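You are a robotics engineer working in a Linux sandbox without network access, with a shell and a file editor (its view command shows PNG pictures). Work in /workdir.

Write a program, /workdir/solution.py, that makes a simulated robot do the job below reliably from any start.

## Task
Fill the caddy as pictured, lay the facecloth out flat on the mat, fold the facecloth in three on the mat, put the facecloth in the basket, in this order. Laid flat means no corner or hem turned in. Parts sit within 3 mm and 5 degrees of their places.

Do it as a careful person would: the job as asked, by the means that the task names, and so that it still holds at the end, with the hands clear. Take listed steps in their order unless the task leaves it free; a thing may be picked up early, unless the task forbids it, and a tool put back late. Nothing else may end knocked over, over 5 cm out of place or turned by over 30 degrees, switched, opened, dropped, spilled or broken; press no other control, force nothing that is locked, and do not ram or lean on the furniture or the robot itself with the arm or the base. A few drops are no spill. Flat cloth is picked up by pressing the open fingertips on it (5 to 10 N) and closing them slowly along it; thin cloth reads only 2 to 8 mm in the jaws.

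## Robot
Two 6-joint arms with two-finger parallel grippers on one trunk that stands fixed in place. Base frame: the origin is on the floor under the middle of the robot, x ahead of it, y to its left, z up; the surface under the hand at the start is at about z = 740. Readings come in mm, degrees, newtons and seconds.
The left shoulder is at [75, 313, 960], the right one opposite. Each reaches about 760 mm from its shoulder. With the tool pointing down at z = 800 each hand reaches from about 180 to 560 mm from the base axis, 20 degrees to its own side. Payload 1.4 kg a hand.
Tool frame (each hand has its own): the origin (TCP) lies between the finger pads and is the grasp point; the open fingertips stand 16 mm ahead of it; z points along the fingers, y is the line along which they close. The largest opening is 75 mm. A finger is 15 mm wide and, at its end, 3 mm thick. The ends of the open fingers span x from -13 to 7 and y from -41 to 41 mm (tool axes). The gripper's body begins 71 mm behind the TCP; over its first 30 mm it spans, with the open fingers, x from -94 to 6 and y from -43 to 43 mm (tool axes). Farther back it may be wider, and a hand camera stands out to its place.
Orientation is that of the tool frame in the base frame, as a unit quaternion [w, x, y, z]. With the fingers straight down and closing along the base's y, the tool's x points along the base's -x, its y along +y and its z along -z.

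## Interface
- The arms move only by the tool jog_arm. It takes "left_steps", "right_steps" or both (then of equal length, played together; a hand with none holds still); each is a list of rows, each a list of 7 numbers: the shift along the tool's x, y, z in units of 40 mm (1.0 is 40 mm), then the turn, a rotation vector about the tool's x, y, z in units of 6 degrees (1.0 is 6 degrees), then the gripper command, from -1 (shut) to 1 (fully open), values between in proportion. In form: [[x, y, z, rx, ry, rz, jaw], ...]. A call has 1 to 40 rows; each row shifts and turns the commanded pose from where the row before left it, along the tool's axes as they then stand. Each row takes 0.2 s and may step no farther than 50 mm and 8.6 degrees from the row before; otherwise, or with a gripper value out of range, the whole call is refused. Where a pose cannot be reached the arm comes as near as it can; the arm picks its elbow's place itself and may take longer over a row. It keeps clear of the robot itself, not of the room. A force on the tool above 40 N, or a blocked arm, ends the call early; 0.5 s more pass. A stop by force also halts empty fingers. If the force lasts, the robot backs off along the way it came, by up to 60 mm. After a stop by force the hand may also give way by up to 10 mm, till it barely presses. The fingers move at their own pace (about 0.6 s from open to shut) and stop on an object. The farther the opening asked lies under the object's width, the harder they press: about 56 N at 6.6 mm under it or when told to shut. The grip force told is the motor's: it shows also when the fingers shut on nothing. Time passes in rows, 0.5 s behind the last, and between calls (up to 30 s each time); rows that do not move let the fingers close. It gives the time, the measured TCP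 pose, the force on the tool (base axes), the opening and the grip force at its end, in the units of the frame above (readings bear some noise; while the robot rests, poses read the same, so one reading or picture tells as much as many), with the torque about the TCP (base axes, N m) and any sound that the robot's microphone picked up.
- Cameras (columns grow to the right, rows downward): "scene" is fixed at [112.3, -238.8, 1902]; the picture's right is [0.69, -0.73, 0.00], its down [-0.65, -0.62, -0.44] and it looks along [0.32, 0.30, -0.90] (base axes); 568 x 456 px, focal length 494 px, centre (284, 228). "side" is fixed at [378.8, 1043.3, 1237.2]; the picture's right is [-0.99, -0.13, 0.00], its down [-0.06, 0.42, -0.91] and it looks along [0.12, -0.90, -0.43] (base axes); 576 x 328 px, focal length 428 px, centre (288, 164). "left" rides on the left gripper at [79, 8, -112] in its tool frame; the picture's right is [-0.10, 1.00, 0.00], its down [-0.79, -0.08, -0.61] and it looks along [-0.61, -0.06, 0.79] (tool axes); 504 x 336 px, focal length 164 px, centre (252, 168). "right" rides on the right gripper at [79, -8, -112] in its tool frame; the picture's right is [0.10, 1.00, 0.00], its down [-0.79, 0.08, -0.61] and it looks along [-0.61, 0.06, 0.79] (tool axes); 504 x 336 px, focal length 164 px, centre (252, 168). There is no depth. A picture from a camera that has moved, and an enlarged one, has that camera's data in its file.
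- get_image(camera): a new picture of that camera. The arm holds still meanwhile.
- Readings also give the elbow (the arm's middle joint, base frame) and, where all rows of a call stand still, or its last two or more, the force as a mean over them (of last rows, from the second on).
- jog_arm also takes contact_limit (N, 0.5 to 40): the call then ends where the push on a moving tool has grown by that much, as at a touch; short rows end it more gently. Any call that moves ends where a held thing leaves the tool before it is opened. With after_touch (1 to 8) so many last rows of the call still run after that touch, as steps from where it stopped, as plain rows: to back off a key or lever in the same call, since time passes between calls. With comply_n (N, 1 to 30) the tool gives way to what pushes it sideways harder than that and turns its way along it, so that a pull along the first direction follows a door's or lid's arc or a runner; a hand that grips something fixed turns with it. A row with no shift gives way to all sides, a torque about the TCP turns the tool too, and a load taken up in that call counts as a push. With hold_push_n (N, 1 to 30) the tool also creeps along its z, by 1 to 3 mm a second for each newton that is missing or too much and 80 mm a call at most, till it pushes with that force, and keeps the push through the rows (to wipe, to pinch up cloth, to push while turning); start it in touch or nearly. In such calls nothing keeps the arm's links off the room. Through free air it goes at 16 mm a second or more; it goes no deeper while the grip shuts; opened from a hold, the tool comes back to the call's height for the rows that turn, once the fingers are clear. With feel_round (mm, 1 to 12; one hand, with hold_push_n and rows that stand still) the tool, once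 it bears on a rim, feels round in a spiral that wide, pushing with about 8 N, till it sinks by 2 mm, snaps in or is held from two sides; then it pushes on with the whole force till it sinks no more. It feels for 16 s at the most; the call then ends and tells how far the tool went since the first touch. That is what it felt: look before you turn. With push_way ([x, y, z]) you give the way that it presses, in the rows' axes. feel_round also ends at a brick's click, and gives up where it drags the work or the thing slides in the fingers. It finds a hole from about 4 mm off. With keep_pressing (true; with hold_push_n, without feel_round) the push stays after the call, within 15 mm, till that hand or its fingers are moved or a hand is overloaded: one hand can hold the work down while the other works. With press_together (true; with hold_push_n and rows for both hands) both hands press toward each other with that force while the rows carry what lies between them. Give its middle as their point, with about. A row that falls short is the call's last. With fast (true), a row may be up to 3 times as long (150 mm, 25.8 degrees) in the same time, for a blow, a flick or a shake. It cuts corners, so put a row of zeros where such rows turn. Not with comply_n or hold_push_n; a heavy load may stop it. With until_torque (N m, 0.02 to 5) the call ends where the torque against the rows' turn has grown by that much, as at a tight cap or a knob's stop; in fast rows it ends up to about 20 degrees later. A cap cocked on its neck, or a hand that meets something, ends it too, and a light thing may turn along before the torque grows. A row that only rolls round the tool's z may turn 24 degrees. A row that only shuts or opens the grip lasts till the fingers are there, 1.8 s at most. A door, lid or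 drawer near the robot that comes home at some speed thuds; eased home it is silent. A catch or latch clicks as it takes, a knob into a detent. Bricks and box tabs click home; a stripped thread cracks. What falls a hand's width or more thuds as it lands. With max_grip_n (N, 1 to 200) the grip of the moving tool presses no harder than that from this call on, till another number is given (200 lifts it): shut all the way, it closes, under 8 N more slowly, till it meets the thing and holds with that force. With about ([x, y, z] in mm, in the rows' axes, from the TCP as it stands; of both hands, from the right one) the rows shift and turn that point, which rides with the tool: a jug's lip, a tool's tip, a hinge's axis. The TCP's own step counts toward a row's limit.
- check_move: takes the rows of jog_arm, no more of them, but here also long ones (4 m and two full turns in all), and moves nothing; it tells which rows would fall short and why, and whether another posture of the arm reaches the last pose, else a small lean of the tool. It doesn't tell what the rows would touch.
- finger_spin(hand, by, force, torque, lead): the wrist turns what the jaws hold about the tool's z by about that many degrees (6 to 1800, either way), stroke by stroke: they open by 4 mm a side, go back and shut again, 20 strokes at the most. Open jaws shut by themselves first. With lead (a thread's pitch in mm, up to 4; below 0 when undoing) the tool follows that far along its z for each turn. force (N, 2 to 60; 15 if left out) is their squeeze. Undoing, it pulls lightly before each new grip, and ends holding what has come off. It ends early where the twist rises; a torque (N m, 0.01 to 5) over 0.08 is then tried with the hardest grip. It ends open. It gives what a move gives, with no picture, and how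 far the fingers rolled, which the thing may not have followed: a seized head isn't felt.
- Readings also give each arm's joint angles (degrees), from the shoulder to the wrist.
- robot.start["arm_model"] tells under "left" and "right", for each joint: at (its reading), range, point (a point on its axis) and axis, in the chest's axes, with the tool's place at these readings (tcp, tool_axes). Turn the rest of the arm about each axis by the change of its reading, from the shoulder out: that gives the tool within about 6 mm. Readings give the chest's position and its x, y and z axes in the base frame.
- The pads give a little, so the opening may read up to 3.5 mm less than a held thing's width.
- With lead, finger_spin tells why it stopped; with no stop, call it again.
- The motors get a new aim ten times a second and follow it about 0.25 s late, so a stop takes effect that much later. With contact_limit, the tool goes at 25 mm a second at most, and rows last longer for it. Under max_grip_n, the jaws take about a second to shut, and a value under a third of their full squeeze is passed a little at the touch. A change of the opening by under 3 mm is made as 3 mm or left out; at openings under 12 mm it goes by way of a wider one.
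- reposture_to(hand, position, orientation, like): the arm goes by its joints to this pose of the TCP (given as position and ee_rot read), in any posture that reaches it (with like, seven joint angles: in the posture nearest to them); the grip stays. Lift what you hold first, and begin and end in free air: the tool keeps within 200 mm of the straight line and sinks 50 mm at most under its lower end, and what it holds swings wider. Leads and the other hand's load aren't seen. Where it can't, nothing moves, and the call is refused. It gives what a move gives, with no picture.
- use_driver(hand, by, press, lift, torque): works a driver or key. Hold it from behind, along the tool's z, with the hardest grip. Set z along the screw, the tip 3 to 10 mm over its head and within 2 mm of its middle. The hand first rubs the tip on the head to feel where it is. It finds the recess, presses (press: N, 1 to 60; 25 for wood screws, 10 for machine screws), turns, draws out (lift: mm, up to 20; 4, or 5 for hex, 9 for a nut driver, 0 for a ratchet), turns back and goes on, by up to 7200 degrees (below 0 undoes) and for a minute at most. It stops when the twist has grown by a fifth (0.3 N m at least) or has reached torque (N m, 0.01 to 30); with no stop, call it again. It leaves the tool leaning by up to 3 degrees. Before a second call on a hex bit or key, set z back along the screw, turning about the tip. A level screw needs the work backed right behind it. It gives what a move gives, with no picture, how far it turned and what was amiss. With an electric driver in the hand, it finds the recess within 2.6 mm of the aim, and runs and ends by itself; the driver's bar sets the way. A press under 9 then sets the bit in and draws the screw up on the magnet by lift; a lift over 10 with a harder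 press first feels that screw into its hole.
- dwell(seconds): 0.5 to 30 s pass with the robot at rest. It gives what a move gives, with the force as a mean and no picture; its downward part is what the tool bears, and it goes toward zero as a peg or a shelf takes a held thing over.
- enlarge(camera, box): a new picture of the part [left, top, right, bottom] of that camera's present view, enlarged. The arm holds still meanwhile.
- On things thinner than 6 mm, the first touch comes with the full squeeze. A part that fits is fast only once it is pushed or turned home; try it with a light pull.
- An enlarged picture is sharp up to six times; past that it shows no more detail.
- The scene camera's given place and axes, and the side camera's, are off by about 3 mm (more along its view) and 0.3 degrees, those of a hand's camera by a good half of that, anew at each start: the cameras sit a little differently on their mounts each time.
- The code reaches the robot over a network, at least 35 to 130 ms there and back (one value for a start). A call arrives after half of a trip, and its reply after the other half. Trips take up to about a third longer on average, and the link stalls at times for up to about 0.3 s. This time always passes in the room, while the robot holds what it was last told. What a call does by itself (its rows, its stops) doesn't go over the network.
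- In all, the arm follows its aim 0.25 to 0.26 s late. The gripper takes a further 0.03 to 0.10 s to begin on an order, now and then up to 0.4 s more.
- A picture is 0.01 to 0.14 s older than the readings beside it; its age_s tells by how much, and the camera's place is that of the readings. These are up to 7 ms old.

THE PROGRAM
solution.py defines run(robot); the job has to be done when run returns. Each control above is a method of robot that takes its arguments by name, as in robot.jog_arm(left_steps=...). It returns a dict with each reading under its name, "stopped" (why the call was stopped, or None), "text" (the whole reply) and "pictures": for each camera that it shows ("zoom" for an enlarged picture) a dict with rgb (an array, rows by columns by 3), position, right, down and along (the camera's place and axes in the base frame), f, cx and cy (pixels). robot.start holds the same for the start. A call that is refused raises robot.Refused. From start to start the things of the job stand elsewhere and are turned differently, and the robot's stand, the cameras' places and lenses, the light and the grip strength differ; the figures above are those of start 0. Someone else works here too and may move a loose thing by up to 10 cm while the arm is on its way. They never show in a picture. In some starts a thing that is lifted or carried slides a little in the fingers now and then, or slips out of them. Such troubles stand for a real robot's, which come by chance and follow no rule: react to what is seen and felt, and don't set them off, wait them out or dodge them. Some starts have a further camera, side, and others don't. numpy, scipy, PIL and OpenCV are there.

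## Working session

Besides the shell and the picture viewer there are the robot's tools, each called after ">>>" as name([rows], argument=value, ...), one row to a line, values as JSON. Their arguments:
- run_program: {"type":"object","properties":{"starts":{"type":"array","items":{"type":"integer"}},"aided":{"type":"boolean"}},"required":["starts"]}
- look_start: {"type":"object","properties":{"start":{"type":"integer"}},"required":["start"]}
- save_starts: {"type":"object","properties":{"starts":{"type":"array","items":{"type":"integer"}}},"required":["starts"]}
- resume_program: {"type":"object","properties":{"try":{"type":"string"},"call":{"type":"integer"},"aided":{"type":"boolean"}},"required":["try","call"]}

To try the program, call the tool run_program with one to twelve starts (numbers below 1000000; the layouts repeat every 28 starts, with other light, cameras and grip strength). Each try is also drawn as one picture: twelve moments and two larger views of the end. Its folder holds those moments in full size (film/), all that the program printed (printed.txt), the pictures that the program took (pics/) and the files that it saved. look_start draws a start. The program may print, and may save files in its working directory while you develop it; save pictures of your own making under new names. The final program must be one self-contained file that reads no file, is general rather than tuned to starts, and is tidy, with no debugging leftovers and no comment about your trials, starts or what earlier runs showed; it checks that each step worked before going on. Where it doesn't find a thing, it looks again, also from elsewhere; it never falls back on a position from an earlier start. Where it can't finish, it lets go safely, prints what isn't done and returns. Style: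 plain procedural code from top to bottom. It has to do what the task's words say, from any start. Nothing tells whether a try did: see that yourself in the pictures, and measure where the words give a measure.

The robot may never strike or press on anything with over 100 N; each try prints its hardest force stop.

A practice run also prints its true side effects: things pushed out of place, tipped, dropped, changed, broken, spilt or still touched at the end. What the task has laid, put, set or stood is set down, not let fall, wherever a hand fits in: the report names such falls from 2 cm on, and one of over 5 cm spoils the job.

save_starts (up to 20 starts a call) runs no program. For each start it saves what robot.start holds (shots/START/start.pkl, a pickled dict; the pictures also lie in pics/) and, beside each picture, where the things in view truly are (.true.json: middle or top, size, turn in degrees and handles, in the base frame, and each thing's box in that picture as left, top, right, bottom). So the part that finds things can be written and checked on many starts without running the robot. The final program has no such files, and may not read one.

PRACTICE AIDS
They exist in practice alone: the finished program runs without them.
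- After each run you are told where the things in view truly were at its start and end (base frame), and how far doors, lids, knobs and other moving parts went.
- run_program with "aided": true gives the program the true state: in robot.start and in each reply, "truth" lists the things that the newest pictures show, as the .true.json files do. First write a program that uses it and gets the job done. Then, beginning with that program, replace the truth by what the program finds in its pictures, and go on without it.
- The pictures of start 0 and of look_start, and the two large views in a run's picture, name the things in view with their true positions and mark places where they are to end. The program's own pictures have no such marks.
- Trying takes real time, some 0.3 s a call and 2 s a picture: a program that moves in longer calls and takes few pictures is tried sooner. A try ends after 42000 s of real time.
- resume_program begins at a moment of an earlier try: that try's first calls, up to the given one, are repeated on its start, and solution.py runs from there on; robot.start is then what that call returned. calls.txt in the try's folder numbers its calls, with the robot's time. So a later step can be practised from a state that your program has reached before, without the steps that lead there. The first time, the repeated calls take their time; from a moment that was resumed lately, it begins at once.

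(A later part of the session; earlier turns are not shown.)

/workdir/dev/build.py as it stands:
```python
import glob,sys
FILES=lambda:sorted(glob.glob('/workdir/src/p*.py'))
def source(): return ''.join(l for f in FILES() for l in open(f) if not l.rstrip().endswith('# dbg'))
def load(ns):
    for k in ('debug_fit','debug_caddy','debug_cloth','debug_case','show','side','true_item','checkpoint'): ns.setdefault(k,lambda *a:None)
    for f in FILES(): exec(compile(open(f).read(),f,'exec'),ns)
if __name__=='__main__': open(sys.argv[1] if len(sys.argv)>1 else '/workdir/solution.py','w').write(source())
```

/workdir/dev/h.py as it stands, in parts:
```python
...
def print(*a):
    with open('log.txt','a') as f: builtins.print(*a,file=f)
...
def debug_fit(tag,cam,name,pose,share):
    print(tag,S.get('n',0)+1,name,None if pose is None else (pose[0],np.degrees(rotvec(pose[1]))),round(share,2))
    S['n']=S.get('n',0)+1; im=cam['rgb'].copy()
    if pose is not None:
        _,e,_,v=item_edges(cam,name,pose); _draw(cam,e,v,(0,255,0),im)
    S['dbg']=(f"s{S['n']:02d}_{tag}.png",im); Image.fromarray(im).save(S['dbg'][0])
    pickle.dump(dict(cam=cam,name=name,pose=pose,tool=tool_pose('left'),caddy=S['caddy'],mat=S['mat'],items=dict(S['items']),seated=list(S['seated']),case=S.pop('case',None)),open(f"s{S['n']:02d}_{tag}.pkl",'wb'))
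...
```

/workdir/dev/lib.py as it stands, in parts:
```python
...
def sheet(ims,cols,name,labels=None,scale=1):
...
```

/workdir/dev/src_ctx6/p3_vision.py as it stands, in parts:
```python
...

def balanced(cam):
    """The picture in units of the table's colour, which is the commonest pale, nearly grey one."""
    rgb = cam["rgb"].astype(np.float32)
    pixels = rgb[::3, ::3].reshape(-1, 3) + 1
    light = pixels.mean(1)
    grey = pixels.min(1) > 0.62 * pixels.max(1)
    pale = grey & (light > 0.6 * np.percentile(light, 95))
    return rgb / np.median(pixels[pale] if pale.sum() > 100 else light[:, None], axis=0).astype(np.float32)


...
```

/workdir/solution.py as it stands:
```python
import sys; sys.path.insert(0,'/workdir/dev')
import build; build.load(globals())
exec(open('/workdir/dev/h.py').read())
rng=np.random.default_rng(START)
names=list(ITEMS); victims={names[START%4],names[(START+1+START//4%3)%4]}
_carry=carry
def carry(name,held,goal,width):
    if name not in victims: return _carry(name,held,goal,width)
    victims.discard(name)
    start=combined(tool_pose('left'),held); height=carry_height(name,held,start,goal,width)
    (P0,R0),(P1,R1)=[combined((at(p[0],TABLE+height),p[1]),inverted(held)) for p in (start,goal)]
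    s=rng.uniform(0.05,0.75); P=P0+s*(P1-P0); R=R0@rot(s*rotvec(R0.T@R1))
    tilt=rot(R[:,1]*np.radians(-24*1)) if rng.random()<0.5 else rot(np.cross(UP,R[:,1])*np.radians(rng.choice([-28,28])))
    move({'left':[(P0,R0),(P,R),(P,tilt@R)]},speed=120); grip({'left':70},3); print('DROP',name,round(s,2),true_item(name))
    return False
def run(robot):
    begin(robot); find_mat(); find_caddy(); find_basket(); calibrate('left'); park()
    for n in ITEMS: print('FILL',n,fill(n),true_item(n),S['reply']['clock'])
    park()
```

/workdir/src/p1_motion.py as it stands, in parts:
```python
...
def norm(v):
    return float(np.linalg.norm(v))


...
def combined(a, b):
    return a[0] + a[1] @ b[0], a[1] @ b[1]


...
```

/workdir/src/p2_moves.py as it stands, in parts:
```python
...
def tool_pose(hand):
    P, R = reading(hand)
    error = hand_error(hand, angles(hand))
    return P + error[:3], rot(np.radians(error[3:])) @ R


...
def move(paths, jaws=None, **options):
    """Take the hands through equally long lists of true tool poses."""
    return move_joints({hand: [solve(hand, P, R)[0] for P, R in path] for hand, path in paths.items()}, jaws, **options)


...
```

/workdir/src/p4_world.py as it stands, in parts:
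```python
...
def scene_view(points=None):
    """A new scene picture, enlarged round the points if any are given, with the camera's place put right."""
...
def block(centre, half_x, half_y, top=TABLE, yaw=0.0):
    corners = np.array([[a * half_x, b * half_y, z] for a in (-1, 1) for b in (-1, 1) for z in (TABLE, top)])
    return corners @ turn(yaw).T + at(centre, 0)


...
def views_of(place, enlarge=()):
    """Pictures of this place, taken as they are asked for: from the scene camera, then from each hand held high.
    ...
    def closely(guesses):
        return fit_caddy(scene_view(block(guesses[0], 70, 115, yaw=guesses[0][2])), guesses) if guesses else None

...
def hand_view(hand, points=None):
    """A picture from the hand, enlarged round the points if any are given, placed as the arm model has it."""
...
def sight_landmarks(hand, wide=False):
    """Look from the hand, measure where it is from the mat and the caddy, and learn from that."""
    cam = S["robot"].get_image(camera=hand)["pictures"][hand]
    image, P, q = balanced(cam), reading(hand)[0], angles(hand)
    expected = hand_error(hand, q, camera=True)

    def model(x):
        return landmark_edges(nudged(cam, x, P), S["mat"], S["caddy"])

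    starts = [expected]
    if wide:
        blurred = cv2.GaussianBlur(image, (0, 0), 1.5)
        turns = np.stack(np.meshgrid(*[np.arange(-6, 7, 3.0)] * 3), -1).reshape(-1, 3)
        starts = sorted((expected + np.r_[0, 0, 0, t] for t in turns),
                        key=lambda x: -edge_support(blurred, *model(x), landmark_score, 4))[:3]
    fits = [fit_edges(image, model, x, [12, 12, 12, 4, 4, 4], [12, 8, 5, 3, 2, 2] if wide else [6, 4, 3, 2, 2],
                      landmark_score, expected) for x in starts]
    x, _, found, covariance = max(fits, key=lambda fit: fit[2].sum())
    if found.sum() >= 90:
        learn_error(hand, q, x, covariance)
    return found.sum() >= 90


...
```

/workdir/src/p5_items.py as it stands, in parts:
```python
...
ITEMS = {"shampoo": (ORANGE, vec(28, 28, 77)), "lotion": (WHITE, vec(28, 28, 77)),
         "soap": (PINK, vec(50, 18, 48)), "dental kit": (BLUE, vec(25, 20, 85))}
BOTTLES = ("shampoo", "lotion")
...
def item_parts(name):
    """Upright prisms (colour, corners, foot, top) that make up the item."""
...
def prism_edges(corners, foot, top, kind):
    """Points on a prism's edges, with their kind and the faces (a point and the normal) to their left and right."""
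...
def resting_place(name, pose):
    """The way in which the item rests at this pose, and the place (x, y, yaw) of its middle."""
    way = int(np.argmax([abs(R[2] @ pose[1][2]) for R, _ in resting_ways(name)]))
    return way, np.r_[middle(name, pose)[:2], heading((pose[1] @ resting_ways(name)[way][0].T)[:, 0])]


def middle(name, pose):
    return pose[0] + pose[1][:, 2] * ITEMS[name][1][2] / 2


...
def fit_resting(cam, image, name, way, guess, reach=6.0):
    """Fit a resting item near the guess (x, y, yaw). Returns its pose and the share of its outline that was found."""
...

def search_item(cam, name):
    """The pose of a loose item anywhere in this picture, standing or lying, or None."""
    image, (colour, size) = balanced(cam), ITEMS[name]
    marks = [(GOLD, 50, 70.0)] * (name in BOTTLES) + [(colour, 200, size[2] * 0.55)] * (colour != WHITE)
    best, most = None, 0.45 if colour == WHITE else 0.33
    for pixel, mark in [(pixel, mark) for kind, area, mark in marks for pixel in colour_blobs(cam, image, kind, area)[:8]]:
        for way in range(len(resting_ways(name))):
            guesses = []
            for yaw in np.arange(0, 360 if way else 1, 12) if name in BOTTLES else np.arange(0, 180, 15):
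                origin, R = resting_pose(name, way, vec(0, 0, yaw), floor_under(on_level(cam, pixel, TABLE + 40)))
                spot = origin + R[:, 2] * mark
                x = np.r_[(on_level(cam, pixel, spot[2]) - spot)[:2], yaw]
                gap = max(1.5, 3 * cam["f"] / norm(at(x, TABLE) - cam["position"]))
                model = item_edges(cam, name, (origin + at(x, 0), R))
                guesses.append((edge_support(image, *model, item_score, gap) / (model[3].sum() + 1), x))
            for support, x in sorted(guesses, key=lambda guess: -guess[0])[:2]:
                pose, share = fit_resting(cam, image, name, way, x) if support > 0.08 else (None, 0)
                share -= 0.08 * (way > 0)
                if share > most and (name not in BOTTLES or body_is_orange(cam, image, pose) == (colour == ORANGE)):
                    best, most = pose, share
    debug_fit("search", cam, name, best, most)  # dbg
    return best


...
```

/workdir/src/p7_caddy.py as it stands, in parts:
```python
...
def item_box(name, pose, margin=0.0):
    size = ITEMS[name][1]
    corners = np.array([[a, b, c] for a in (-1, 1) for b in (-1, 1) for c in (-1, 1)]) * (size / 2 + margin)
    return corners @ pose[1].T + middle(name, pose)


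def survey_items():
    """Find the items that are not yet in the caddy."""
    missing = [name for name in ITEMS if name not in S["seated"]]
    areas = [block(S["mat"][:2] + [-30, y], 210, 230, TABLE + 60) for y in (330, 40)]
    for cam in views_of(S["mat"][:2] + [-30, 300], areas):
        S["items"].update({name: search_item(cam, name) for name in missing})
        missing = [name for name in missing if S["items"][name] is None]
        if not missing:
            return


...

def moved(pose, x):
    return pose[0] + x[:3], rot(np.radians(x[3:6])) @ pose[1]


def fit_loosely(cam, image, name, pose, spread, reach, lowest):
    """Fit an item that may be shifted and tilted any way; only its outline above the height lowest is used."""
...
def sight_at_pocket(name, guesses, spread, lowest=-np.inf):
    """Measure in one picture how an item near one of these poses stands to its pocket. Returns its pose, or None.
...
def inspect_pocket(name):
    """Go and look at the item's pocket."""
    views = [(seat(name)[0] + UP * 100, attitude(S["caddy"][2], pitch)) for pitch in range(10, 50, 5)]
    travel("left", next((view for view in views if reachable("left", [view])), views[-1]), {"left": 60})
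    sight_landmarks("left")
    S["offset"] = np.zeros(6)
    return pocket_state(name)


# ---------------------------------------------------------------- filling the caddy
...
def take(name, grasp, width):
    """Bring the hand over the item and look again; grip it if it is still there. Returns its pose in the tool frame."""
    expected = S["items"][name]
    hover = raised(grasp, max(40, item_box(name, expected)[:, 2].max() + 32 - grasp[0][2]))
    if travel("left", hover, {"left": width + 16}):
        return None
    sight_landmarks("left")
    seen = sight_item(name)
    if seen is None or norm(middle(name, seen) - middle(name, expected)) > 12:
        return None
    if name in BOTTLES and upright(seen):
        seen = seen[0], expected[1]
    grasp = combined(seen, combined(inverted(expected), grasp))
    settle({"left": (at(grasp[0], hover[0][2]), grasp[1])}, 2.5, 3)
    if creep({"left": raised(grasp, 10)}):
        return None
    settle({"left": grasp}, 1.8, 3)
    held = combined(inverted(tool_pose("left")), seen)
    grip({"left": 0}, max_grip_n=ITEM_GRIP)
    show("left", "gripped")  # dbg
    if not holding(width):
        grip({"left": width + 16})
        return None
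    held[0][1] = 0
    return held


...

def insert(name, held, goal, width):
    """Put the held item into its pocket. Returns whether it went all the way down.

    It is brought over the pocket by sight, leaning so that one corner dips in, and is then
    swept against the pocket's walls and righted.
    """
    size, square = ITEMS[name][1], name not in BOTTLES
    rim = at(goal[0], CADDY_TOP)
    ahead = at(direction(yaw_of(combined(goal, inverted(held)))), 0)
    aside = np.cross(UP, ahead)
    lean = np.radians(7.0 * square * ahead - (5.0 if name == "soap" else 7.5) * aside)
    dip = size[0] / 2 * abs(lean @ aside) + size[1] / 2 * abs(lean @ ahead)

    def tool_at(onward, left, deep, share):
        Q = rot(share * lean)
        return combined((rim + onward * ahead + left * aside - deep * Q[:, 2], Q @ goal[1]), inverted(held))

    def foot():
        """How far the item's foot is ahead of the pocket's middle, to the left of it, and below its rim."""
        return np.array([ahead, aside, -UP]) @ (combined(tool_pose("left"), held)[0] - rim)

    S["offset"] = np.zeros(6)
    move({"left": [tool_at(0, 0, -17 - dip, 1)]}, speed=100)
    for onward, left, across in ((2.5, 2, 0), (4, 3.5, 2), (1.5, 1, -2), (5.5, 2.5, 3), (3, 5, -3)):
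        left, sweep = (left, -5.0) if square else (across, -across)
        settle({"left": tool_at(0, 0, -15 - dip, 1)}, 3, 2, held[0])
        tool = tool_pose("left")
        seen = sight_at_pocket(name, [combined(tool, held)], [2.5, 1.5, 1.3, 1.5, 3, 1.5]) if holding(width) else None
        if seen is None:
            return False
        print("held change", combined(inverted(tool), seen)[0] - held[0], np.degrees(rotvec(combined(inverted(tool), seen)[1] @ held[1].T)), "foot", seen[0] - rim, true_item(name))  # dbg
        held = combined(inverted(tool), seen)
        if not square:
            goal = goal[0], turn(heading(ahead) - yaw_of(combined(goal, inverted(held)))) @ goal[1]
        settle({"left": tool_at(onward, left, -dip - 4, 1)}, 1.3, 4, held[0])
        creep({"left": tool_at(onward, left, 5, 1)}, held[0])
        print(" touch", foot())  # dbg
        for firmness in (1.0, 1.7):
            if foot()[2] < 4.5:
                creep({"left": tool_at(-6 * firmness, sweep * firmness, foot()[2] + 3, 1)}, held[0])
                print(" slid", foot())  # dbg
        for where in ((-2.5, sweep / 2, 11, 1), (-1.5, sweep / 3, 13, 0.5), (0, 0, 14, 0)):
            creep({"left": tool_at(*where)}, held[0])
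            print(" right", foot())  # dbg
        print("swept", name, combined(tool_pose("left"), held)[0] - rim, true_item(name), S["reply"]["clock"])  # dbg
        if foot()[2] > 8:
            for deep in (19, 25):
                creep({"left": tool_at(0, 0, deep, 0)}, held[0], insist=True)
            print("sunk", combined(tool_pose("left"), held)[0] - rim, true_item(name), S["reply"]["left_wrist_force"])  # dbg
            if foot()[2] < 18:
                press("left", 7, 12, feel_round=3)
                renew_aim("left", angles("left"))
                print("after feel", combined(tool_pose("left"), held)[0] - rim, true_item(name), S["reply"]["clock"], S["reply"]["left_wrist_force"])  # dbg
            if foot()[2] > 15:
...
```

```bash
cd /workdir && echo ==153; grep -vE "^(  fits|caddy|held [0-9])" runs/023_start153/log.txt | awk '/PLAN dental kit True -17/{f=1} f' | cut -c1-170 | head -70; echo ==154;  grep -vE "^(  fits|caddy|held [0-9])" runs/023_start154/log.txt | awk '/carry 45 None 49.7/{f=1} f' | cut -c1-170 | head -14; echo ==151;  grep -vE "^(  fits|caddy|held [0-9])" runs/023_start151/log.txt | awk '/carry 45 None 24.2/{f=1} f' | cut -c1-170 | head -10
```

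```text
==153
PLAN dental kit True -17 19 [598.9 254.7 746. ] True 316.3
sight 49 dental kit (array([478.2, 224. , 738.6]), array([  0. ,   0. , 162.6])) 1.0
gripped left 327.8 P [472.1 224.7 799.3] lag [0.11, 0.36, 0.09, 0.19, -0.32, -0.41] F [-1.42, 0.61, 1.35] w 19.2 17.6 
carry 45 None 19.2 TRUE [ 0.  -7.  24.5] tilt 1 yaw -91.0
held change [-0.6  0.6  3.1] [-0.3 -0.9  0.5] foot [-0.7 -1.1 12.1] TRUE [-10.   -7.   14.5] tilt 10 yaw -90.0
 touch [3.  1.1 2.6]
 slid [ 2.4 -2.5  1.2]
 slid [-1.2 -5.1  1.5]
 right [ 0.4 -1.9  2.7]
 right [-0.2 -2.1  4.3]
 right [-0.  -2.1  5. ]
swept dental kit [-0.  -2.1 -5. ] TRUE [-2.  -5.   0.5] tilt 1 yaw -90.0 339.8
BLOCKED [-0.  -2.1  5. ]
held change [-1.2 -0.5  2.2] [0.  0.2 0.2] foot [-3.3 -1.1 11.5] TRUE [-14.   -7.   16.5] tilt 9 yaw -89.0
 touch [3.6 3.5 3.9]
 slid [ 3.2 -0.5  2.8]
 slid [-1.6 -3.9  2.6]
 right [ 0.2 -2.   4.1]
 right [-0.3 -2.2  5.8]
 right [-0.6 -2.3  7.3]
swept dental kit [-0.6 -2.3 -7.3] TRUE [-5.  -4.   0.5] tilt 1 yaw -90.0 352.7
BLOCKED [-0.6 -2.3  7.3]
held change [ 0.1 -0.3  0.6] [-0.2 -0.2 -0.1] foot [-5.2 -1.9 12. ] TRUE [-16.   -8.   17.5] tilt 9 yaw -89.0
 touch [-2.4  2.   5.1]
 right [-2.4 -1.   4.9]
 right [-3.   0.5  6.9]
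 right [-1.2  0.2  8.1]
swept dental kit [-1.2  0.2 -8.1] TRUE [-5.  -1.  -0.5] tilt 1 yaw -90.0 363.9
sunk [ 2.9 -0.8 -8.9] TRUE [-2.  -1.  -0.5] tilt 1 yaw -90.0 [-6.4, 0.6, 4.7]
after feel [11.2 -2.1 -7.6] TRUE [-1.  -1.  -0.5] tilt 1 yaw -89.0 383.5 [-5.4, -0.2, -0.2]
BLOCKED [11.2 -2.1  7.6]
held change [ 4.  -1.8  1.4] [ 1.2 -0.1  1.8] foot [-5.8 -2.9  9.3] TRUE [-15.   -8.   18.5] tilt 7 yaw -89.0
 touch [5.9 2.  3. ]
 slid [-2.5 -1.6  8.6]
 right [-2.1  1.5  9.8]
 right [-0.3 -1.  11.4]
 right [-0.2  0.  12.2]
swept dental kit [ -0.2   0.  -12.2] TRUE [-2.   0.  -0.5] tilt 8 yaw -87.0 394.1
sunk [  1.1  -1.1 -13.7] TRUE [-2.   0.  -1.5] tilt 8 yaw -88.0 [-4.1, 1.2, 7.3]
after feel [ 10.2  -1.8 -12.8] TRUE [-1.   0.  -1.5] tilt 8 yaw -87.0 413.6 [-7.4, 0.7, -0.8]
BLOCKED [10.2 -1.8 12.8]
held change [ 6.9  2.  -7.1] [-0.9  9.8 -1.6] foot [-15.2  -1.1  15.1] TRUE [-16.   -7.   21.5] tilt 11 yaw -88.0
 touch [3.3 5.5 2.9]
 slid [-0.8  0.6  4.3]
 slid [-3.4 -4.4  4.4]
 right [-1.  -2.7  5.7]
 right [ 1.6 -2.5  7.3]
 right [ 3.  -2.2  6.9]
swept dental kit [ 3.  -2.2 -6.9] TRUE [-2.  -4.   0.5] tilt 5 yaw -90.0 426.5
BLOCKED [ 3.  -2.2  6.9]
SET DOWN
carry 45 None 19.2 TRUE [-200.  -121.    17.5] tilt 14 yaw -91.0
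search 55 dental kit (array([382.3, 134.1, 743.9]), array([ 0. ,  0. , -0.4])) 0.93
PLAN dental kit True 0 19 [598.9 254.7 746. ] True 443.2
sight 56 dental kit (array([383.3, 134.6, 742.7]), array([ 0. ,  0. , -0.5])) 1.0
gripped left 453.5 P [375.3 134.9 804.7] lag [0.02, 0.44, 0.36, -0.71, 0.38, 0.01] F [0.09, 0.35, 1.44] w 19.2 17.6 
carry 45 None 19.2 TRUE [ 2.  -3.  20.5] tilt 1 yaw -90.0
held change [0.4 0.4 3. ] [ 0.7 -1.2  0.9] foot [-3.4 -1.3  9.1] TRUE [-9.  -7.   9.5] tilt 9 yaw -90.0
 touch [ 1.   2.3 -0.5]
 slid [ 0.4 -1.  -1.5]
 slid [-3.4 -4.2 -1.8]
 right [-1.7 -1.5 -0.3]
 right [-2.2 -1.8  1.8]
 right [-1.9 -1.6  2. ]
swept dental kit [-1.9 -1.6 -2. ] TRUE [-2.  -5.   0.5] tilt 2 yaw -90.0 469.2
BLOCKED [-1.9 -1.6  2. ]
held change [ 1.7 -1.4  3.5] [0.4 3.5 0.1] foot [-3.9 -1.8 12. ] TRUE [-9.  -7.  13.5] tilt 9 yaw -89.0
 touch [4.7 4.9 2.7]
 slid [ 2. -0.  2.]
 slid [ 1.6 -2.   3.7]
==154
carry 45 None 49.7 TRUE [-144. -219.   -2.] tilt 90 yaw 141.0
search 28 soap (array([389.8,  -6.3, 753. ]), array([ 26.2, 112.7, 112.7])) 0.59
search 29 dental kit (array([454.7, 222.8, 740. ]), array([0. , 0. , 0.2])) 0.86
PLAN soap False 64 36 [351.   77.8 744. ] True 198.1
sight 30 soap (array([389.8,  -6.3, 753. ]), array([ 26.2, 112.7, 112.7])) 0.0
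NOT TAKEN TRUE [-149. -220.  -39.] tilt 90 yaw 64.0
search 31 soap (array([389.8,  -6.4, 753. ]), array([ 26.2, 112.7, 112.7])) 0.59
search 32 dental kit (array([454.7, 222.8, 740. ]), array([  0. ,   0. , 179.8])) 0.84
PLAN soap False 64 36 [351.   77.8 744. ] True 210.3
sight 33 soap (array([389.8,  -6.4, 753. ]), array([ 26.2, 112.7, 112.7])) 0.0
NOT TAKEN TRUE [-149. -220.  -39.] tilt 90 yaw 64.0
search 34 soap (array([389.8,  -6.3, 753. ]), array([ 26.2, 112.7, 112.7])) 0.59
search 35 dental kit (array([454.7, 222.8, 740. ]), array([0. , 0. , 0.4])) 0.83
PLAN soap False 64 36 [351.   77.8 744. ] True 222.6
==151
carry 45 None 24.2 TRUE [-197.  -236.   -19.5] tilt 90 yaw 161.0
search 35 dental kit (array([406.6,  87.4, 744. ]), array([ 0.,  0., 69.])) 0.53
PLAN dental kit True -111 19 [610.8 303.  746. ] True 246.4
sight 36 dental kit (array([405.6,  89.1, 744. ]), array([ 0. ,  0. , 69.3])) 0.13
NOT TAKEN TRUE [-200.  -237.   -56.5] tilt 90 yaw -24.0
search 37 dental kit (array([406.6,  87.4, 744. ]), array([ 0.,  0., 69.])) 0.53
PLAN dental kit True -111 19 [610.8 303.  746. ] True 260.0
sight 38 dental kit (array([405.3,  89.3, 744. ]), array([ 0. ,  0. , 69.7])) 0.14
NOT TAKEN TRUE [-200.  -237.   -56.5] tilt 90 yaw -24.0
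search 39 dental kit (array([406.6,  87.4, 744. ]), array([ 0. ,  0. , 68.9])) 0.53
```

```bash
cd /workdir && cat > dev/t_bias.py <<'EOF'
import re,glob,sys,numpy as np
np.set_printoptions(precision=1,suppress=True,linewidth=200)
H={'shampoo':77,'lotion':77,'soap':48,'dental kit':85}
def nums(s): return np.array([float(x) for x in re.findall(r'-?\d+\.?\d*',s)])
rows={}; sh={}
for f in sorted(sum((glob.glob(f'/workdir/runs/{r}_start*/log.txt') for r in sys.argv[1:]),[])):
    L=open(f).read().split('\n'); k=0
    for i,l in enumerate(L):
        if l.startswith('PLAN'): k=0; name=re.match(r'PLAN (.*?) (True|False)',l)[1]
        m=re.match(r'sight \d+ (.*?) \(.* ([\d.]+)$',l)
        if m: sh.setdefault(m[1],[]).append((float(m[2]),not any(x.startswith('NOT TAKEN') for x in L[i+1:i+3])))
        if l.startswith('held change') and 'TRUE' in l:
            est=nums(l.split('foot')[1].split('TRUE')[0]); t=nums(l.split('TRUE')[1].split('tilt')[0]); ch=nums(l.split('foot')[0])[:3]
            r=np.radians(nums(L[i-2].split('array')[2])[:3])
            from scipy.spatial.transform import Rotation as Ro
            ax=Ro.from_rotvec(r).as_matrix()[:,2]; foot=t+(np.array([0,0,1])-ax)*H[name]/2
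            rows.setdefault((name,min(k,2)),[]).append(np.r_[est-foot,ch]); k+=1
for key in sorted(rows):
    a=np.array(rows[key]); print(key,len(a),'bias',np.median(a[:,:3],0),'sd',a[:,:3].std(0),'change',np.median(a[:,3:],0),a[:,3:].std(0))
for n,v in sh.items(): print(n,'ok',sorted(s for s,ok in v if ok)[:14],'bad',sorted(s for s,ok in v if not ok)[-8:])
EOF
python3 dev/t_bias.py 017 020 023; python3 - <<'EOF'
import sys,glob; sys.path.insert(0,'/workdir/dev')
from lib import *
from PIL import Image
fs=['023_start151/s35_search','023_start152/s84_search','023_start154/s28_search','023_start152/s85_sight','023_start154/s30_sight','023_start152/s77_held']
ims=[np.array(Image.open(f'/workdir/runs/{f}.png').convert('RGB')) for f in fs]
print([i.shape for i in ims])
ims=[cv2.resize(i,(520,int(520*i.shape[0]/i.shape[1]))) for i in ims]
h=max(i.shape[0] for i in ims); ims=[np.pad(i,((0,h-i.shape[0]),(0,0),(0,0))) for i in ims]
sheet(ims,3,'/workdir/v/a.png',fs)
EOF
```

```text
('dental kit', 0) 33 bias [ 2.5  0.3 -2.5] sd [1.2 0.3 1.1] change [0.2 0.3 2.6] [1.1 1.  1. ]
('dental kit', 1) 12 bias [ 2.7  0.4 -3.4] sd [1.4 0.3 1.2] change [-0.1 -0.5  1.2] [0.7 0.8 1. ]
('dental kit', 2) 9 bias [ 4.   0.3 -6.2] sd [1.4 0.3 2.2] change [ 0.4 -0.3  0.1] [2.3 1.5 2.4]
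('lotion', 0) 32 bias [ 1.6 -0.  -0.8] sd [1.2 0.4 0.8] change [-0.5 -1.5  2.2] [2.  1.7 1.3]
('lotion', 1) 1 bias [-0.   0.1 -0.2] sd [0. 0. 0.] change [7.1 1.8 3.2] [0. 0. 0.]
('shampoo', 0) 32 bias [ 1.6  0.1 -0.5] sd [1.3 0.3 2.4] change [-0.2 -1.2  2.7] [1.8 1.3 1.6]
('shampoo', 1) 1 bias [-2.   0.4 11.1] sd [0. 0. 0.] change [ 0.4 -0.9 -0.1] [0. 0. 0.]
('shampoo', 2) 1 bias [-1.7 -0.2  1.2] sd [0. 0. 0.] change [4.  1.2 8.8] [0. 0. 0.]
('soap', 0) 35 bias [ 1.4  0.5 -1.1] sd [0.5 0.4 0.9] change [ 0.4 -0.4  1.5] [1.8 0.9 1.7]
('soap', 1) 8 bias [ 1.3  0.7 -1.1] sd [0.3 0.4 0.6] change [ 0.  -0.8 -0.1] [1.1 0.6 0.5]
('soap', 2) 10 bias [ 1.3  0.1 -1. ] sd [0.3 0.4 0.3] change [ 0.   0.1 -0.2] [0.4 0.9 0.4]
shampoo ok [0.45, 0.59, 0.63, 0.67, 0.68, 0.68, 0.68, 0.68, 0.71, 0.72, 0.72, 0.73, 0.74, 0.75] bad [0.43]
lotion ok [0.58, 0.75, 0.8, 0.82, 0.85, 0.85, 0.87, 0.87, 0.87, 0.87, 0.87, 0.88, 0.88, 0.88] bad [0.12]
soap ok [0.57, 0.91, 0.95, 0.95, 0.97, 0.98, 0.98, 0.99, 0.99, 0.99, 0.99, 0.99, 1.0, 1.0] bad [0.0, 0.0, 0.0, 0.0, 0.0, 0.0, 0.0, 0.07]
dental kit ok [0.45, 0.79, 0.88, 0.98, 0.99, 0.99, 0.99, 0.99, 0.99, 1.0, 1.0, 1.0, 1.0, 1.0] bad [0.15, 0.16, 0.17, 0.47, 0.47, 0.47, 0.48, 0.48]
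[(456, 568, 3), (456, 568, 3), (456, 568, 3), (336, 504, 3), (336, 504, 3), (336, 504, 3)]
```

View /workdir/v/a.png

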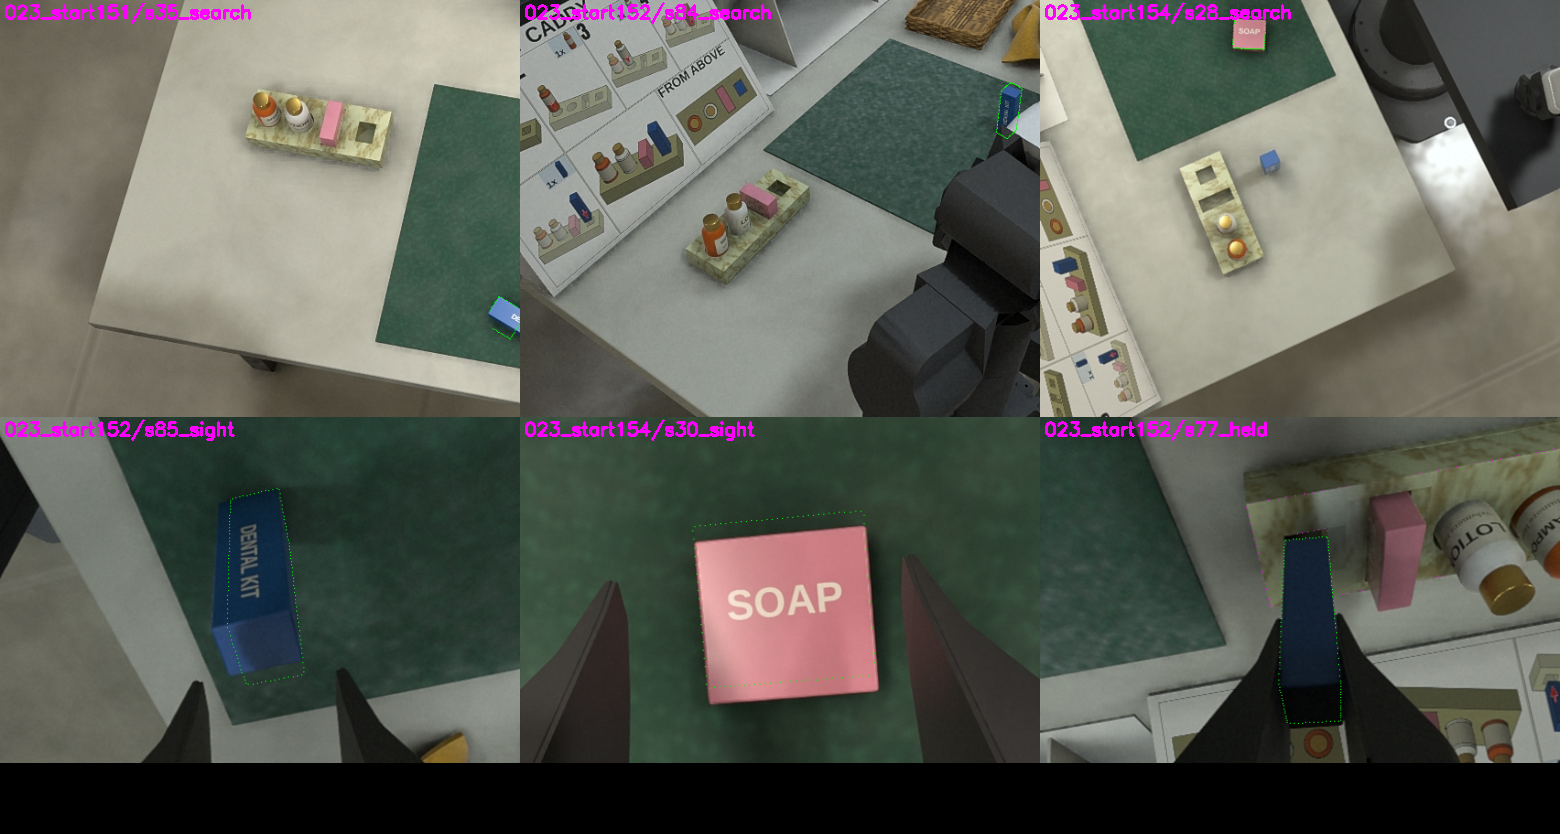

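```bash
cd /workdir && cat > dev/t_shrink.py <<'EOF'
import sys,re,glob; sys.path.insert(0,'/workdir/dev')
from lib import *
import build; build.load(globals())
np.set_printoptions(precision=1,suppress=True,linewidth=200)
def nums(s): return np.array([float(x) for x in re.findall(r'-?\d+\.?\d*',s)])
def set_shrink(d):
    for name in ITEMS:
        parts=[(k,c-d*(c/np.linalg.norm(c,axis=1,keepdims=True) if name in BOTTLES else np.sign(c)),f+d,t-d) for k,c,f,t in item_parts(name)]
        if name in BOTTLES: parts=[(p[0],p[1],q[2],q[3]) for p,q in zip(parts,item_parts(name))]
        ITEM_EDGES[name]=[np.concatenate(col) for col in zip(*[prism_edges(c,f,t,k) for k,c,f,t in parts])]
cases=[]
for f in sorted(sum((glob.glob(f'/workdir/runs/{r}_start*/log.txt') for r in ('020','023')),[])):
    L=open(f).read().split('\n'); k=0
    for i,l in enumerate(L):
        if l.startswith('PLAN'): k=0
        if l.startswith('held change') and 'TRUE' in l:
            k+=1
            if k>1: continue
            D=pickle.load(open(f[:-7]+f"s{int(L[i-2].split()[1]):02d}_held.pkl",'rb')); n=D['name']
            est=nums(l.split('foot')[1].split('TRUE')[0]); t=nums(l.split('TRUE')[1].split('tilt')[0])
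            foot=t+(UP-D['pose'][1][:,2])*ITEMS[n][1][2]/2
            cases.append((D,balanced(D['cam']),foot-est+D['pose'][0]))
for d in (0,0.2,0.4):
    set_shrink(d); out={}
    for D,im,true in cases:
        g,sp,low=D['case']; fits=[(*fit_loosely(D['cam'],im,D['name'],g,np.array(sp)*s,4*s,low),doubt) for s,doubt in ((1,0),(2,.05),(4,.12))]
        p,sh,_=max(fits,key=lambda f:f[1]-f[2]); out.setdefault(D['name'],[]).append(np.r_[p[0]-true,sh*10])
    for n,v in out.items(): print(d,n,len(v),np.median(v,0),np.std(v,0))
EOF
python3 dev/t_shrink.py; python3 - <<'EOF'
import sys,glob,json; sys.path.insert(0,'/workdir/dev')
from lib import *
import build; build.load(globals())
from PIL import Image
np.set_printoptions(precision=0,suppress=True)
fs=sorted(glob.glob('/workdir/runs/023_start154/pics/*.png'))
def white(f):
    rgb=np.array(Image.open(f).convert('RGB')); b=balanced({'rgb':rgb}); i=np.unravel_index(rgb.min(2).argmax(),rgb.shape[:2]); return rgb[i]/b[i]
for f in fs[5:62]: print(f.split('/')[-1][:-4],white(f),end='; ')
EOF
```

```text
0 shampoo 20 [ 1.5  0.1 -0.5  6.7] [1.4 0.3 3.  1.2]
0 lotion 20 [ 1.8 -0.1 -0.9  7. ] [1.3 0.5 0.9 0.7]
0 soap 20 [ 1.5  0.5 -1.   7.7] [0.5 0.4 1.1 1. ]
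0 dental kit 21 [ 2.4  0.3 -2.7  6.3] [1.1 0.3 0.9 0.8]
0.2 shampoo 20 [1.  0.2 0.  6.9] [1.4 0.4 3.  1.2]
0.2 lotion 20 [ 1.  -0.1 -0.5  7. ] [1.3 0.6 0.9 0.8]
0.2 soap 20 [ 0.4  0.4 -0.2  7.6] [0.9 0.5 1.3 1.1]
0.2 dental kit 21 [ 2.1  0.3 -2.4  6.5] [1.1 0.4 0.9 0.7]
0.4 shampoo 20 [0.3 0.2 0.2 6.6] [1.8 0.5 3.1 1.1]
0.4 lotion 20 [-0.3  0.   1.1  6.8] [1.8 0.6 1.8 0.8]
0.4 soap 20 [-0.4  0.3  0.6  7.3] [0.9 0.5 1.3 1. ]
0.4 dental kit 21 [ 1.7  0.3 -2.   6.5] [1.1 0.4 1.  0.7]
003_zoom [185. 184. 166.]; 004_scene [179. 177. 159.]; 006_left [210. 196. 174.]; 009_zoom [181. 180. 162.]; 010_zoom [197. 195. 175.]; 013_left [183. 170. 150.]; 015_left [252. 238. 209.]; 018_left [216. 202. 178.]; 020_left [188. 176. 153.]; 023_zoom [180. 179. 161.]; 024_zoom [178. 177. 160.]; 028_left [178. 167. 150.]; 029_zoom [183. 172. 152.]; 040_zoom [172. 161. 137.]; 055_zoom [182. 171. 139.]; 058_zoom [180. 179. 161.]; 059_zoom [178. 178. 161.]; 063_left [196. 184. 161.]; 064_zoom [146. 135. 115.]; 074_zoom [180. 179. 162.]; 075_zoom [179. 178. 161.]; 079_left [209. 197. 173.]; 080_zoom [186. 175. 155.]; 100_zoom [181. 181. 163.]; 101_zoom [179. 179. 162.]; 105_left [190. 175. 150.]; 106_zoom [164. 153. 133.]; 119_zoom [178. 167. 143.]; 131_zoom [173. 162. 134.]; 135_zoom [181. 181. 163.]; 136_zoom [179. 179. 162.]; 139_left [180. 169. 148.]; 140_zoom [157. 146. 128.]; 150_zoom [181. 180. 163.]; 151_zoom [179. 178. 162.]; 155_left [171. 161. 141.]; 156_zoom [152. 141. 123.]; 173_zoom [181. 181. 163.]; 174_zoom [180. 179. 162.]; 177_left [180. 165. 147.]; 178_zoom [210. 139. 142.]; 182_zoom [181. 181. 163.]; 183_zoom [180. 179. 162.]; 186_left [200. 184. 164.]; 187_zoom [218. 144. 147.]; 191_zoom [181. 181. 163.]; 192_zoom [180. 179. 162.]; 195_left [193. 177. 158.]; 196_zoom [200. 133.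 135.]; 200_zoom [181. 181. 163.]; 201_zoom [180. 179. 162.]; 204_left [191. 175. 156.]; 205_zoom [205. 136. 138.]; 208_zoom [181. 181. 163.]; 209_zoom [180. 179. 162.]; 213_left [190. 174. 156.]; 214_zoom [223. 146. 149.]; 
```

```bash
cd /workdir && python3 - <<'EOF'
exec(open('dev/t_shrink.py').read().split('for d in (0,0.2')[0])
out={}
for D,im,true in cases: out.setdefault(D['name'],[]).append(D['case'][0][0]-true)
for n,v in out.items(): print('prior',n,np.median(v,0),np.std(v,0))
for d,zs in ((0,0.1),(0,0.3),(0.2,0.3),(0.2,0.6)):
    set_shrink(d); out={}
    for D,im,true in cases:
        g,sp,low=D['case']; sp=np.array(sp); sp[2]=zs
        p,sh=fit_loosely(D['cam'],im,D['name'],g,sp,4,low); out.setdefault(D['name'],[]).append(np.r_[p[0]-true,sh*10])
    for n,v in out.items(): print(d,zs,n,len(v),np.median(v,0),np.std(v,0))
EOF
grep -h "^swept" runs/02[03]_start*/log.txt | sed -E 's/swept (dental) kit/swept \1/' | tr -d '[]' | awk '{printf "%s:%s/%s ", substr($2,1,2), -$5, -$9}' | tr ' ' '\n' | sort -t: -k2 -n | tr '\n' ' '
```

```text
prior shampoo [ 0.1  0.2 -1.5] [1.5 0.9 3.4]
prior lotion [ 0.4 -0.  -2. ] [1.5 1.  1.1]
prior soap [ 0.7  0.4 -2.9] [1.4 0.8 2.9]
prior dental kit [ 1.8  0.1 -2.6] [1.1 0.7 1. ]
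0 0.1 shampoo 20 [ 1.9  0.2 -1.5  6.4] [1.8 0.4 3.4 1.5]
0 0.1 lotion 20 [ 2.3 -0.2 -2.   6.8] [1.7 0.6 1.1 1. ]
0 0.1 soap 20 [ 2.1  0.4 -2.9  6.5] [1.8 0.5 2.9 1.4]
0 0.1 dental kit 21 [ 2.3  0.3 -2.6  6.3] [1.1 0.5 1.  0.8]
0 0.3 shampoo 20 [ 1.9  0.1 -1.4  6.4] [1.8 0.4 3.4 1.5]
0 0.3 lotion 20 [ 2.3 -0.2 -1.9  6.7] [1.7 0.6 1.1 1. ]
0 0.3 soap 20 [ 2.1  0.4 -2.8  6.5] [1.8 0.5 2.9 1.3]
0 0.3 dental kit 21 [ 2.4  0.3 -2.6  6.3] [1.1 0.5 1.  0.9]
0.2 0.3 shampoo 20 [ 1.6  0.2 -1.4  5.9] [1.8 0.5 3.4 1.5]
0.2 0.3 lotion 20 [ 2.  -0.1 -1.9  6.2] [1.8 0.6 1.1 1. ]
0.2 0.3 soap 20 [ 2.   0.6 -2.8  6.3] [1.7 0.5 2.9 1.3]
0.2 0.3 dental kit 21 [ 2.1  0.4 -2.6  6.5] [1.2 0.4 1.  0.7]
0.2 0.6 shampoo 20 [ 1.5  0.2 -1.3  6. ] [1.7 0.5 3.3 1.5]
0.2 0.6 lotion 20 [ 1.8 -0.1 -1.7  6.1] [1.7 0.6 1.1 0.9]
0.2 0.6 soap 20 [ 1.9  0.6 -2.6  6.6] [1.7 0.5 2.9 1.2]
0.2 0.6 dental kit 21 [ 2.1  0.3 -2.6  6.5] [1.2 0.4 1.  0.8]
lo:-1.8/0.5 so:1.9/-1 de:2/-0.5 so:2.2/0 de:2.3/-0.5 de:3.5/-0.5 de:4.2/-0.5 de:4.3/0.5 de:4.4/-0.5 de:4.7/-0.5 de:5/-0.5 de:5.2/-0.5 de:5.3/-0.5 de:5.3/-0.5 de:6.4/-0.5 de:6.9/-0.5 de:7.3/-0.5 de:7.4/-0.5 de:7.9/-0.5 de:8.1/-0.5 de:8.1/0.5 de:9.8/6.5 sh:10/21.5 sh:10.5/21.5 lo:11/9.5 de:11.1/7.5 de:11.2/4.5 de:11.2/6.5 de:11.5/7.5 lo:11.8/7.5 so:11.8/9 sh:11.9/10.5 sh:12/10.5 so:12/9 de:12.2/0.5 de:12.3/7.5 de:12.3/8.5 so:12.3/10 so:12.3/11 de:12.4/10.5 lo:12.4/10.5 sh:12.4/9.5 de:12.5/9.5 sh:12.5/12.5 so:12.6/11 de:12.7/9.5 de:12.8/6.5 lo:12.8/10.5 so:12.8/11 de:12.9/8.5 lo:12.9/10.5 sh:12.9/10.5 sh:12.9/11.5 so:12.9/10 lo:13/10.5 lo:13/11.5 so:13/16 de:13.2/10.5 so:13.2/11 sh:13.3/10.5 de:13.4/9.5 lo:13.4/12.5 lo:13.4/13.5 so:13.4/11 so:13.4/11 so:13.4/12 de:13.5/9.5 lo:13.5/11.5 lo:13.5/9.5 sh:13.5/11.5 sh:13.5/12.5 de:13.6/9.5 lo:13.6/13.5 sh:13.6/12.5 so:13.6/12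 lo:13.7/10.5 sh:13.7/11.5 lo:13.8/11.5 lo:13.8/11.5 lo:13.8/8.5 sh:13.8/13.5 so:13.8/12 so:13.8/7 de:13.9/10.5 sh:13.9/13.5 sh:14/13.5 so:14/13 lo:14.1/12.5 sh:14.1/12.5 so:14.1/12 de:14.2/11.5 so:14.2/12 lo:14.3/12.5 sh:14.4/15.5 de:14.6/11.5 so:14.6/13 sh:14.8/11.5 lo:14.9/13.5 sh:15/11.5 lo:15.2/13.5 so:15.2/12 sh:15.7/15.5 sh:16.9/16.5 
```

```bash
cd /workdir && python3 - <<'EOF'
def sub(f,a,b):
    s=open(f).read(); assert s.count(a)==1,(f,a,s.count(a)); open(f,'w').write(s.replace(a,b))
p7='src/p7_caddy.py'; p5='src/p5_items.py'; p3='src/p3_vision.py'; p4='src/p4_world.py'
sub(p3,'''def balanced(cam):
    """The picture in units of the table's colour, which is the commonest pale, nearly grey one."""
    rgb = cam["rgb"].astype(np.float32)
    pixels = rgb[::3, ::3].reshape(-1, 3) + 1
''','''def balanced(cam, wider=None):
    """The picture in units of the table's colour, which is the commonest pale, nearly grey one.

    For a close picture that may show no table, that colour is taken from a wider one.
    """
    rgb = cam["rgb"].astype(np.float32)
    pixels = (wider or cam)["rgb"][::3, ::3].reshape(-1, 3).astype(np.float32) + 1
''')
sub(p4,'''    """Look from the hand, measure where it is from the mat and the caddy, and learn from that."""
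    cam = S["robot"].get_image(camera=hand)["pictures"][hand]
''','''    """Look from the hand, measure where it is from the mat and the caddy, and learn from that."""
    cam = S["wide view"] = S["robot"].get_image(camera=hand)["pictures"][hand]
''')
sub(p5,'''def search_item(cam, name):
    """The pose of a loose item anywhere in this picture, standing or lying, or None."""
    image, (colour, size) = balanced(cam), ITEMS[name]
''','''def search_item(cam, name, wider=None):
    """The pose of a loose item anywhere in this picture, standing or lying, or None; and how well it fits."""
    image, (colour, size) = balanced(cam, wider), ITEMS[name]
''')
sub(p5,'''    debug_fit("search", cam, name, best, most)  # dbg
    return best
''','''    debug_fit("search", cam, name, best, most)  # dbg
    return best, most
''')
s=open(p7).read()
a=s.index('def survey_items():'); b=s.index('def moved(pose, x):')
s=s[:a]+'''def surroundings(name, pose):
    return block(middle(name, pose), 80, 80, TABLE + 85)


def locate_item(cam, name):
    """The pose of an item in this picture, or None. One that fits poorly is looked at more closely."""
    pose, share = search_item(cam, name)
    if pose is not None and share < 0.75:
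        closer = search_item(scene_view(surroundings(name, pose)), name, S["scene"])[0]
        return closer or pose
    return pose


def survey_items():
    """Find the items that are not yet in the caddy, but for one that the hand has just found from close by."""
    known = [*S["seated"], S.pop("just found", None)]
    missing = [name for name in ITEMS if name not in known]
    areas = [block(S["mat"][:2] + [-30, y], 210, 230, TABLE + 60) for y in (330, 40)]
    for cam in views_of(S["mat"][:2] + [-30, 300], areas):
        S["items"].update({name: locate_item(cam, name) for name in missing})
        missing = [name for name in missing if S["items"][name] is None]
        if not missing:
            return


def sight_item(name):
    """The item's pose from the left hand's camera if it is where it was last seen; else None, after a search nearby."""
    pose = S["items"][name]
    sight_landmarks("left")
    cam = hand_view("left", item_box(name, pose, 16))
    seen, share = fit_resting(cam, balanced(cam, S["wide view"]), name, *resting_place(name, pose), 9)
    debug_fit("sight", cam, name, seen, share)  # dbg
    if share > (0.42 if name in BOTTLES else 0.6) and norm(middle(name, seen) - middle(name, pose)) < 12:
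        return seen
    seen, share = search_item(hand_view("left", surroundings(name, pose)), name, S["wide view"])
    if share > 0.6:
        S["items"][name], S["just found"] = seen, name
    return None


'''+s[b:]
open(p7,'w').write(s)
sub(p7,'''    sight_landmarks("left")
    seen = sight_item(name)
    if seen is None or norm(middle(name, seen) - middle(name, expected)) > 12:
        return None
''','''    seen = sight_item(name)
    if seen is None:
        return None
''')
sub(p7,'def insert(name, held, goal, width):','def insert(name, gripped, goal, width):')
sub(p7,'''    size, square = ITEMS[name][1], name not in BOTTLES
''','''    size, square, held = ITEMS[name][1], name not in BOTTLES, gripped
''')
sub(p7,'''    S["offset"] = np.zeros(6)
    move({"left": [tool_at(0, 0, -17 - dip, 1)]}, speed=100)
    for onward, left, across in ((2.5, 2, 0), (4, 3.5, 2), (1.5, 1, -2), (5.5, 2.5, 3), (3, 5, -3)):''','''    move({"left": [tool_at(0, 0, -17 - dip, 1)]}, speed=100)
    for onward, left, across in ((4.5, 3, 0), (6.5, 4.5, 2), (3, 1.5, -2), (6, 2, 3), (4, 5.5, -3)):''')
sub(p7,'''        tool = tool_pose("left")
        seen = sight_at_pocket(name, [combined(tool, held)],''','''        tool, S["offset"] = tool_pose("left"), np.zeros(6)
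        seen = sight_at_pocket(name, [combined(tool, gripped)],''')
sub(p7,'''        for firmness in (1.0, 1.7):
            if foot()[2] < 4.5:
''','''        touch = foot()[2]
        for firmness in (1.0, 1.7):
            if foot()[2] < touch + 2:
''')
sub(p7,'if foot()[2] > 8:','if foot()[2] > 9:')
EOF
python3 dev/lint.py; cat > dev/t_sight.py <<'EOF'
import sys,re,glob,hashlib; sys.path.insert(0,'/workdir/dev')
from lib import *
from PIL import Image
import build; build.load(globals())
np.set_printoptions(precision=1,suppress=True,linewidth=200)
out={}
for d in sorted(glob.glob('/workdir/runs/02[03]_start*')):
    pics=sorted(glob.glob(d+'/pics/*.png')); pairs={}
    for a,b in zip(pics,pics[1:]):
        if a.endswith('left.png') and b.endswith('zoom.png'): pairs[hashlib.md5(np.array(Image.open(b).convert('RGB')).tobytes()).hexdigest()]=a
    for f in sorted(glob.glob(d+'/s*_sight.pkl')):
        D=pickle.load(open(f,'rb')); n=D['name']; cam=D['cam']; S.update(caddy=D['caddy'],mat=D['mat'],items=D['items'],seated=D['seated'])
        w={'rgb':np.array(Image.open(pairs[hashlib.md5(cam['rgb'].tobytes()).hexdigest()]).convert('RGB'))}
        (p0,s0),(p1,s1)=[fit_resting(cam,balanced(cam,x),n,*resting_place(n,D['items'][n]),9) for x in (None,w)]
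        out.setdefault(n,[]).append((s0,s1,norm(p0[0]-p1[0])))
        if s1<0.62:
            p,s=search_item(cam,n,w); print(f[14:],n,round(s0,2),round(s1,2),'search',p and resting_place(n,p),round(s,2))
for n,v in out.items():
    v=np.array(v); print(n,len(v),np.median(v,0).round(2).tolist(),'worst drop',(v[:,1]-v[:,0]).min().round(2),'max shift',np.sort(v[v[:,0]>.5,2])[-3:])
EOF
python3 dev/t_sight.py
```

```text
unused globals ['run']
1964 lines; longest 134
023_start151/s15_sight.pkl lotion 0.12 0.11 search (1, array([511.1, 409.6, -81. ])) 0.89
023_start151/s36_sight.pkl dental kit 0.13 0.13 search (1, array([410.3,  65.3, 158.8])) 0.92
023_start151/s38_sight.pkl dental kit 0.14 0.14 search (1, array([409.9,  65.5, 158.8])) 0.92
023_start151/s40_sight.pkl dental kit 0.14 0.13 search (1, array([410.4,  65.7, 158.9])) 0.92
023_start151/s42_sight.pkl dental kit 0.13 0.13 search (1, array([410. ,  65.2, 158.8])) 0.92
023_start151/s44_sight.pkl dental kit 0.17 0.14 search (1, array([410.2,  66. , 159. ])) 0.92
023_start151/s46_sight.pkl dental kit 0.15 0.13 search (1, array([410.5,  66.3, 159. ])) 0.92
023_start151/s48_sight.pkl dental kit 0.16 0.15 search (1, array([410.1,  66.2, 158.9])) 0.92
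023_start151/s50_sight.pkl dental kit 0.13 0.13 search (1, array([409.5,  65. , 158.7])) 0.92
023_start151/s52_sight.pkl dental kit 0.14 0.14 search (1, array([409.4,  65. , 158.8])) 0.92
023_start151/s54_sight.pkl dental kit 0.13 0.13 search (1, array([409.9,  65.5, 159.1])) 0.92
023_start152/s74_sight.pkl dental kit 0.48 0.48 search (0, array([355.2,  45.9,  49.3])) 1.0
023_start152/s83_sight.pkl dental kit 0.07 0.13 search (0, array([348.4,  50.9,   0.2])) 0.99
023_start152/s85_sight.pkl dental kit 0.47 0.47 search (0, array([347.3,  48.8,  -0.3])) 1.0
023_start152/s87_sight.pkl dental kit 0.47 0.47 search (0, array([349.9,  49.4, 177.2])) 0.99
023_start152/s89_sight.pkl dental kit 0.47 0.45 search (0, array([353. ,  49. ,  -5.4])) 0.99
023_start152/s91_sight.pkl dental kit 0.48 0.48 search (0, array([354.6,  49.8, 171.7])) 1.0
023_start152/s93_sight.pkl dental kit 0.45 0.45 search (0, array([354.9,  49.4, 171.2])) 0.98
023_start153/s05_sight.pkl shampoo 0.68 0.52 search (0, array([506.5, 276.4,   4.1])) 0.66
023_start157/s32_sight.pkl soap 0.57 0.57 search (0, array([486. , 486.5,  16.2])) 0.57
shampoo 32 [0.78, 0.78, 0.03] worst drop -0.24 max shift [0.2 0.2 1.6]
lotion 34 [0.92, 0.9, 0.03] worst drop -0.14 max shift [0.3 1.1 1.8]
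soap 42 [1.0, 1.0, 0.01] worst drop -0.03 max shift [0.1 0.1 0.1]
dental kit 45 [1.0, 1.0, 0.01] worst drop -0.02 max shift [0.  0.1 0.3]
```

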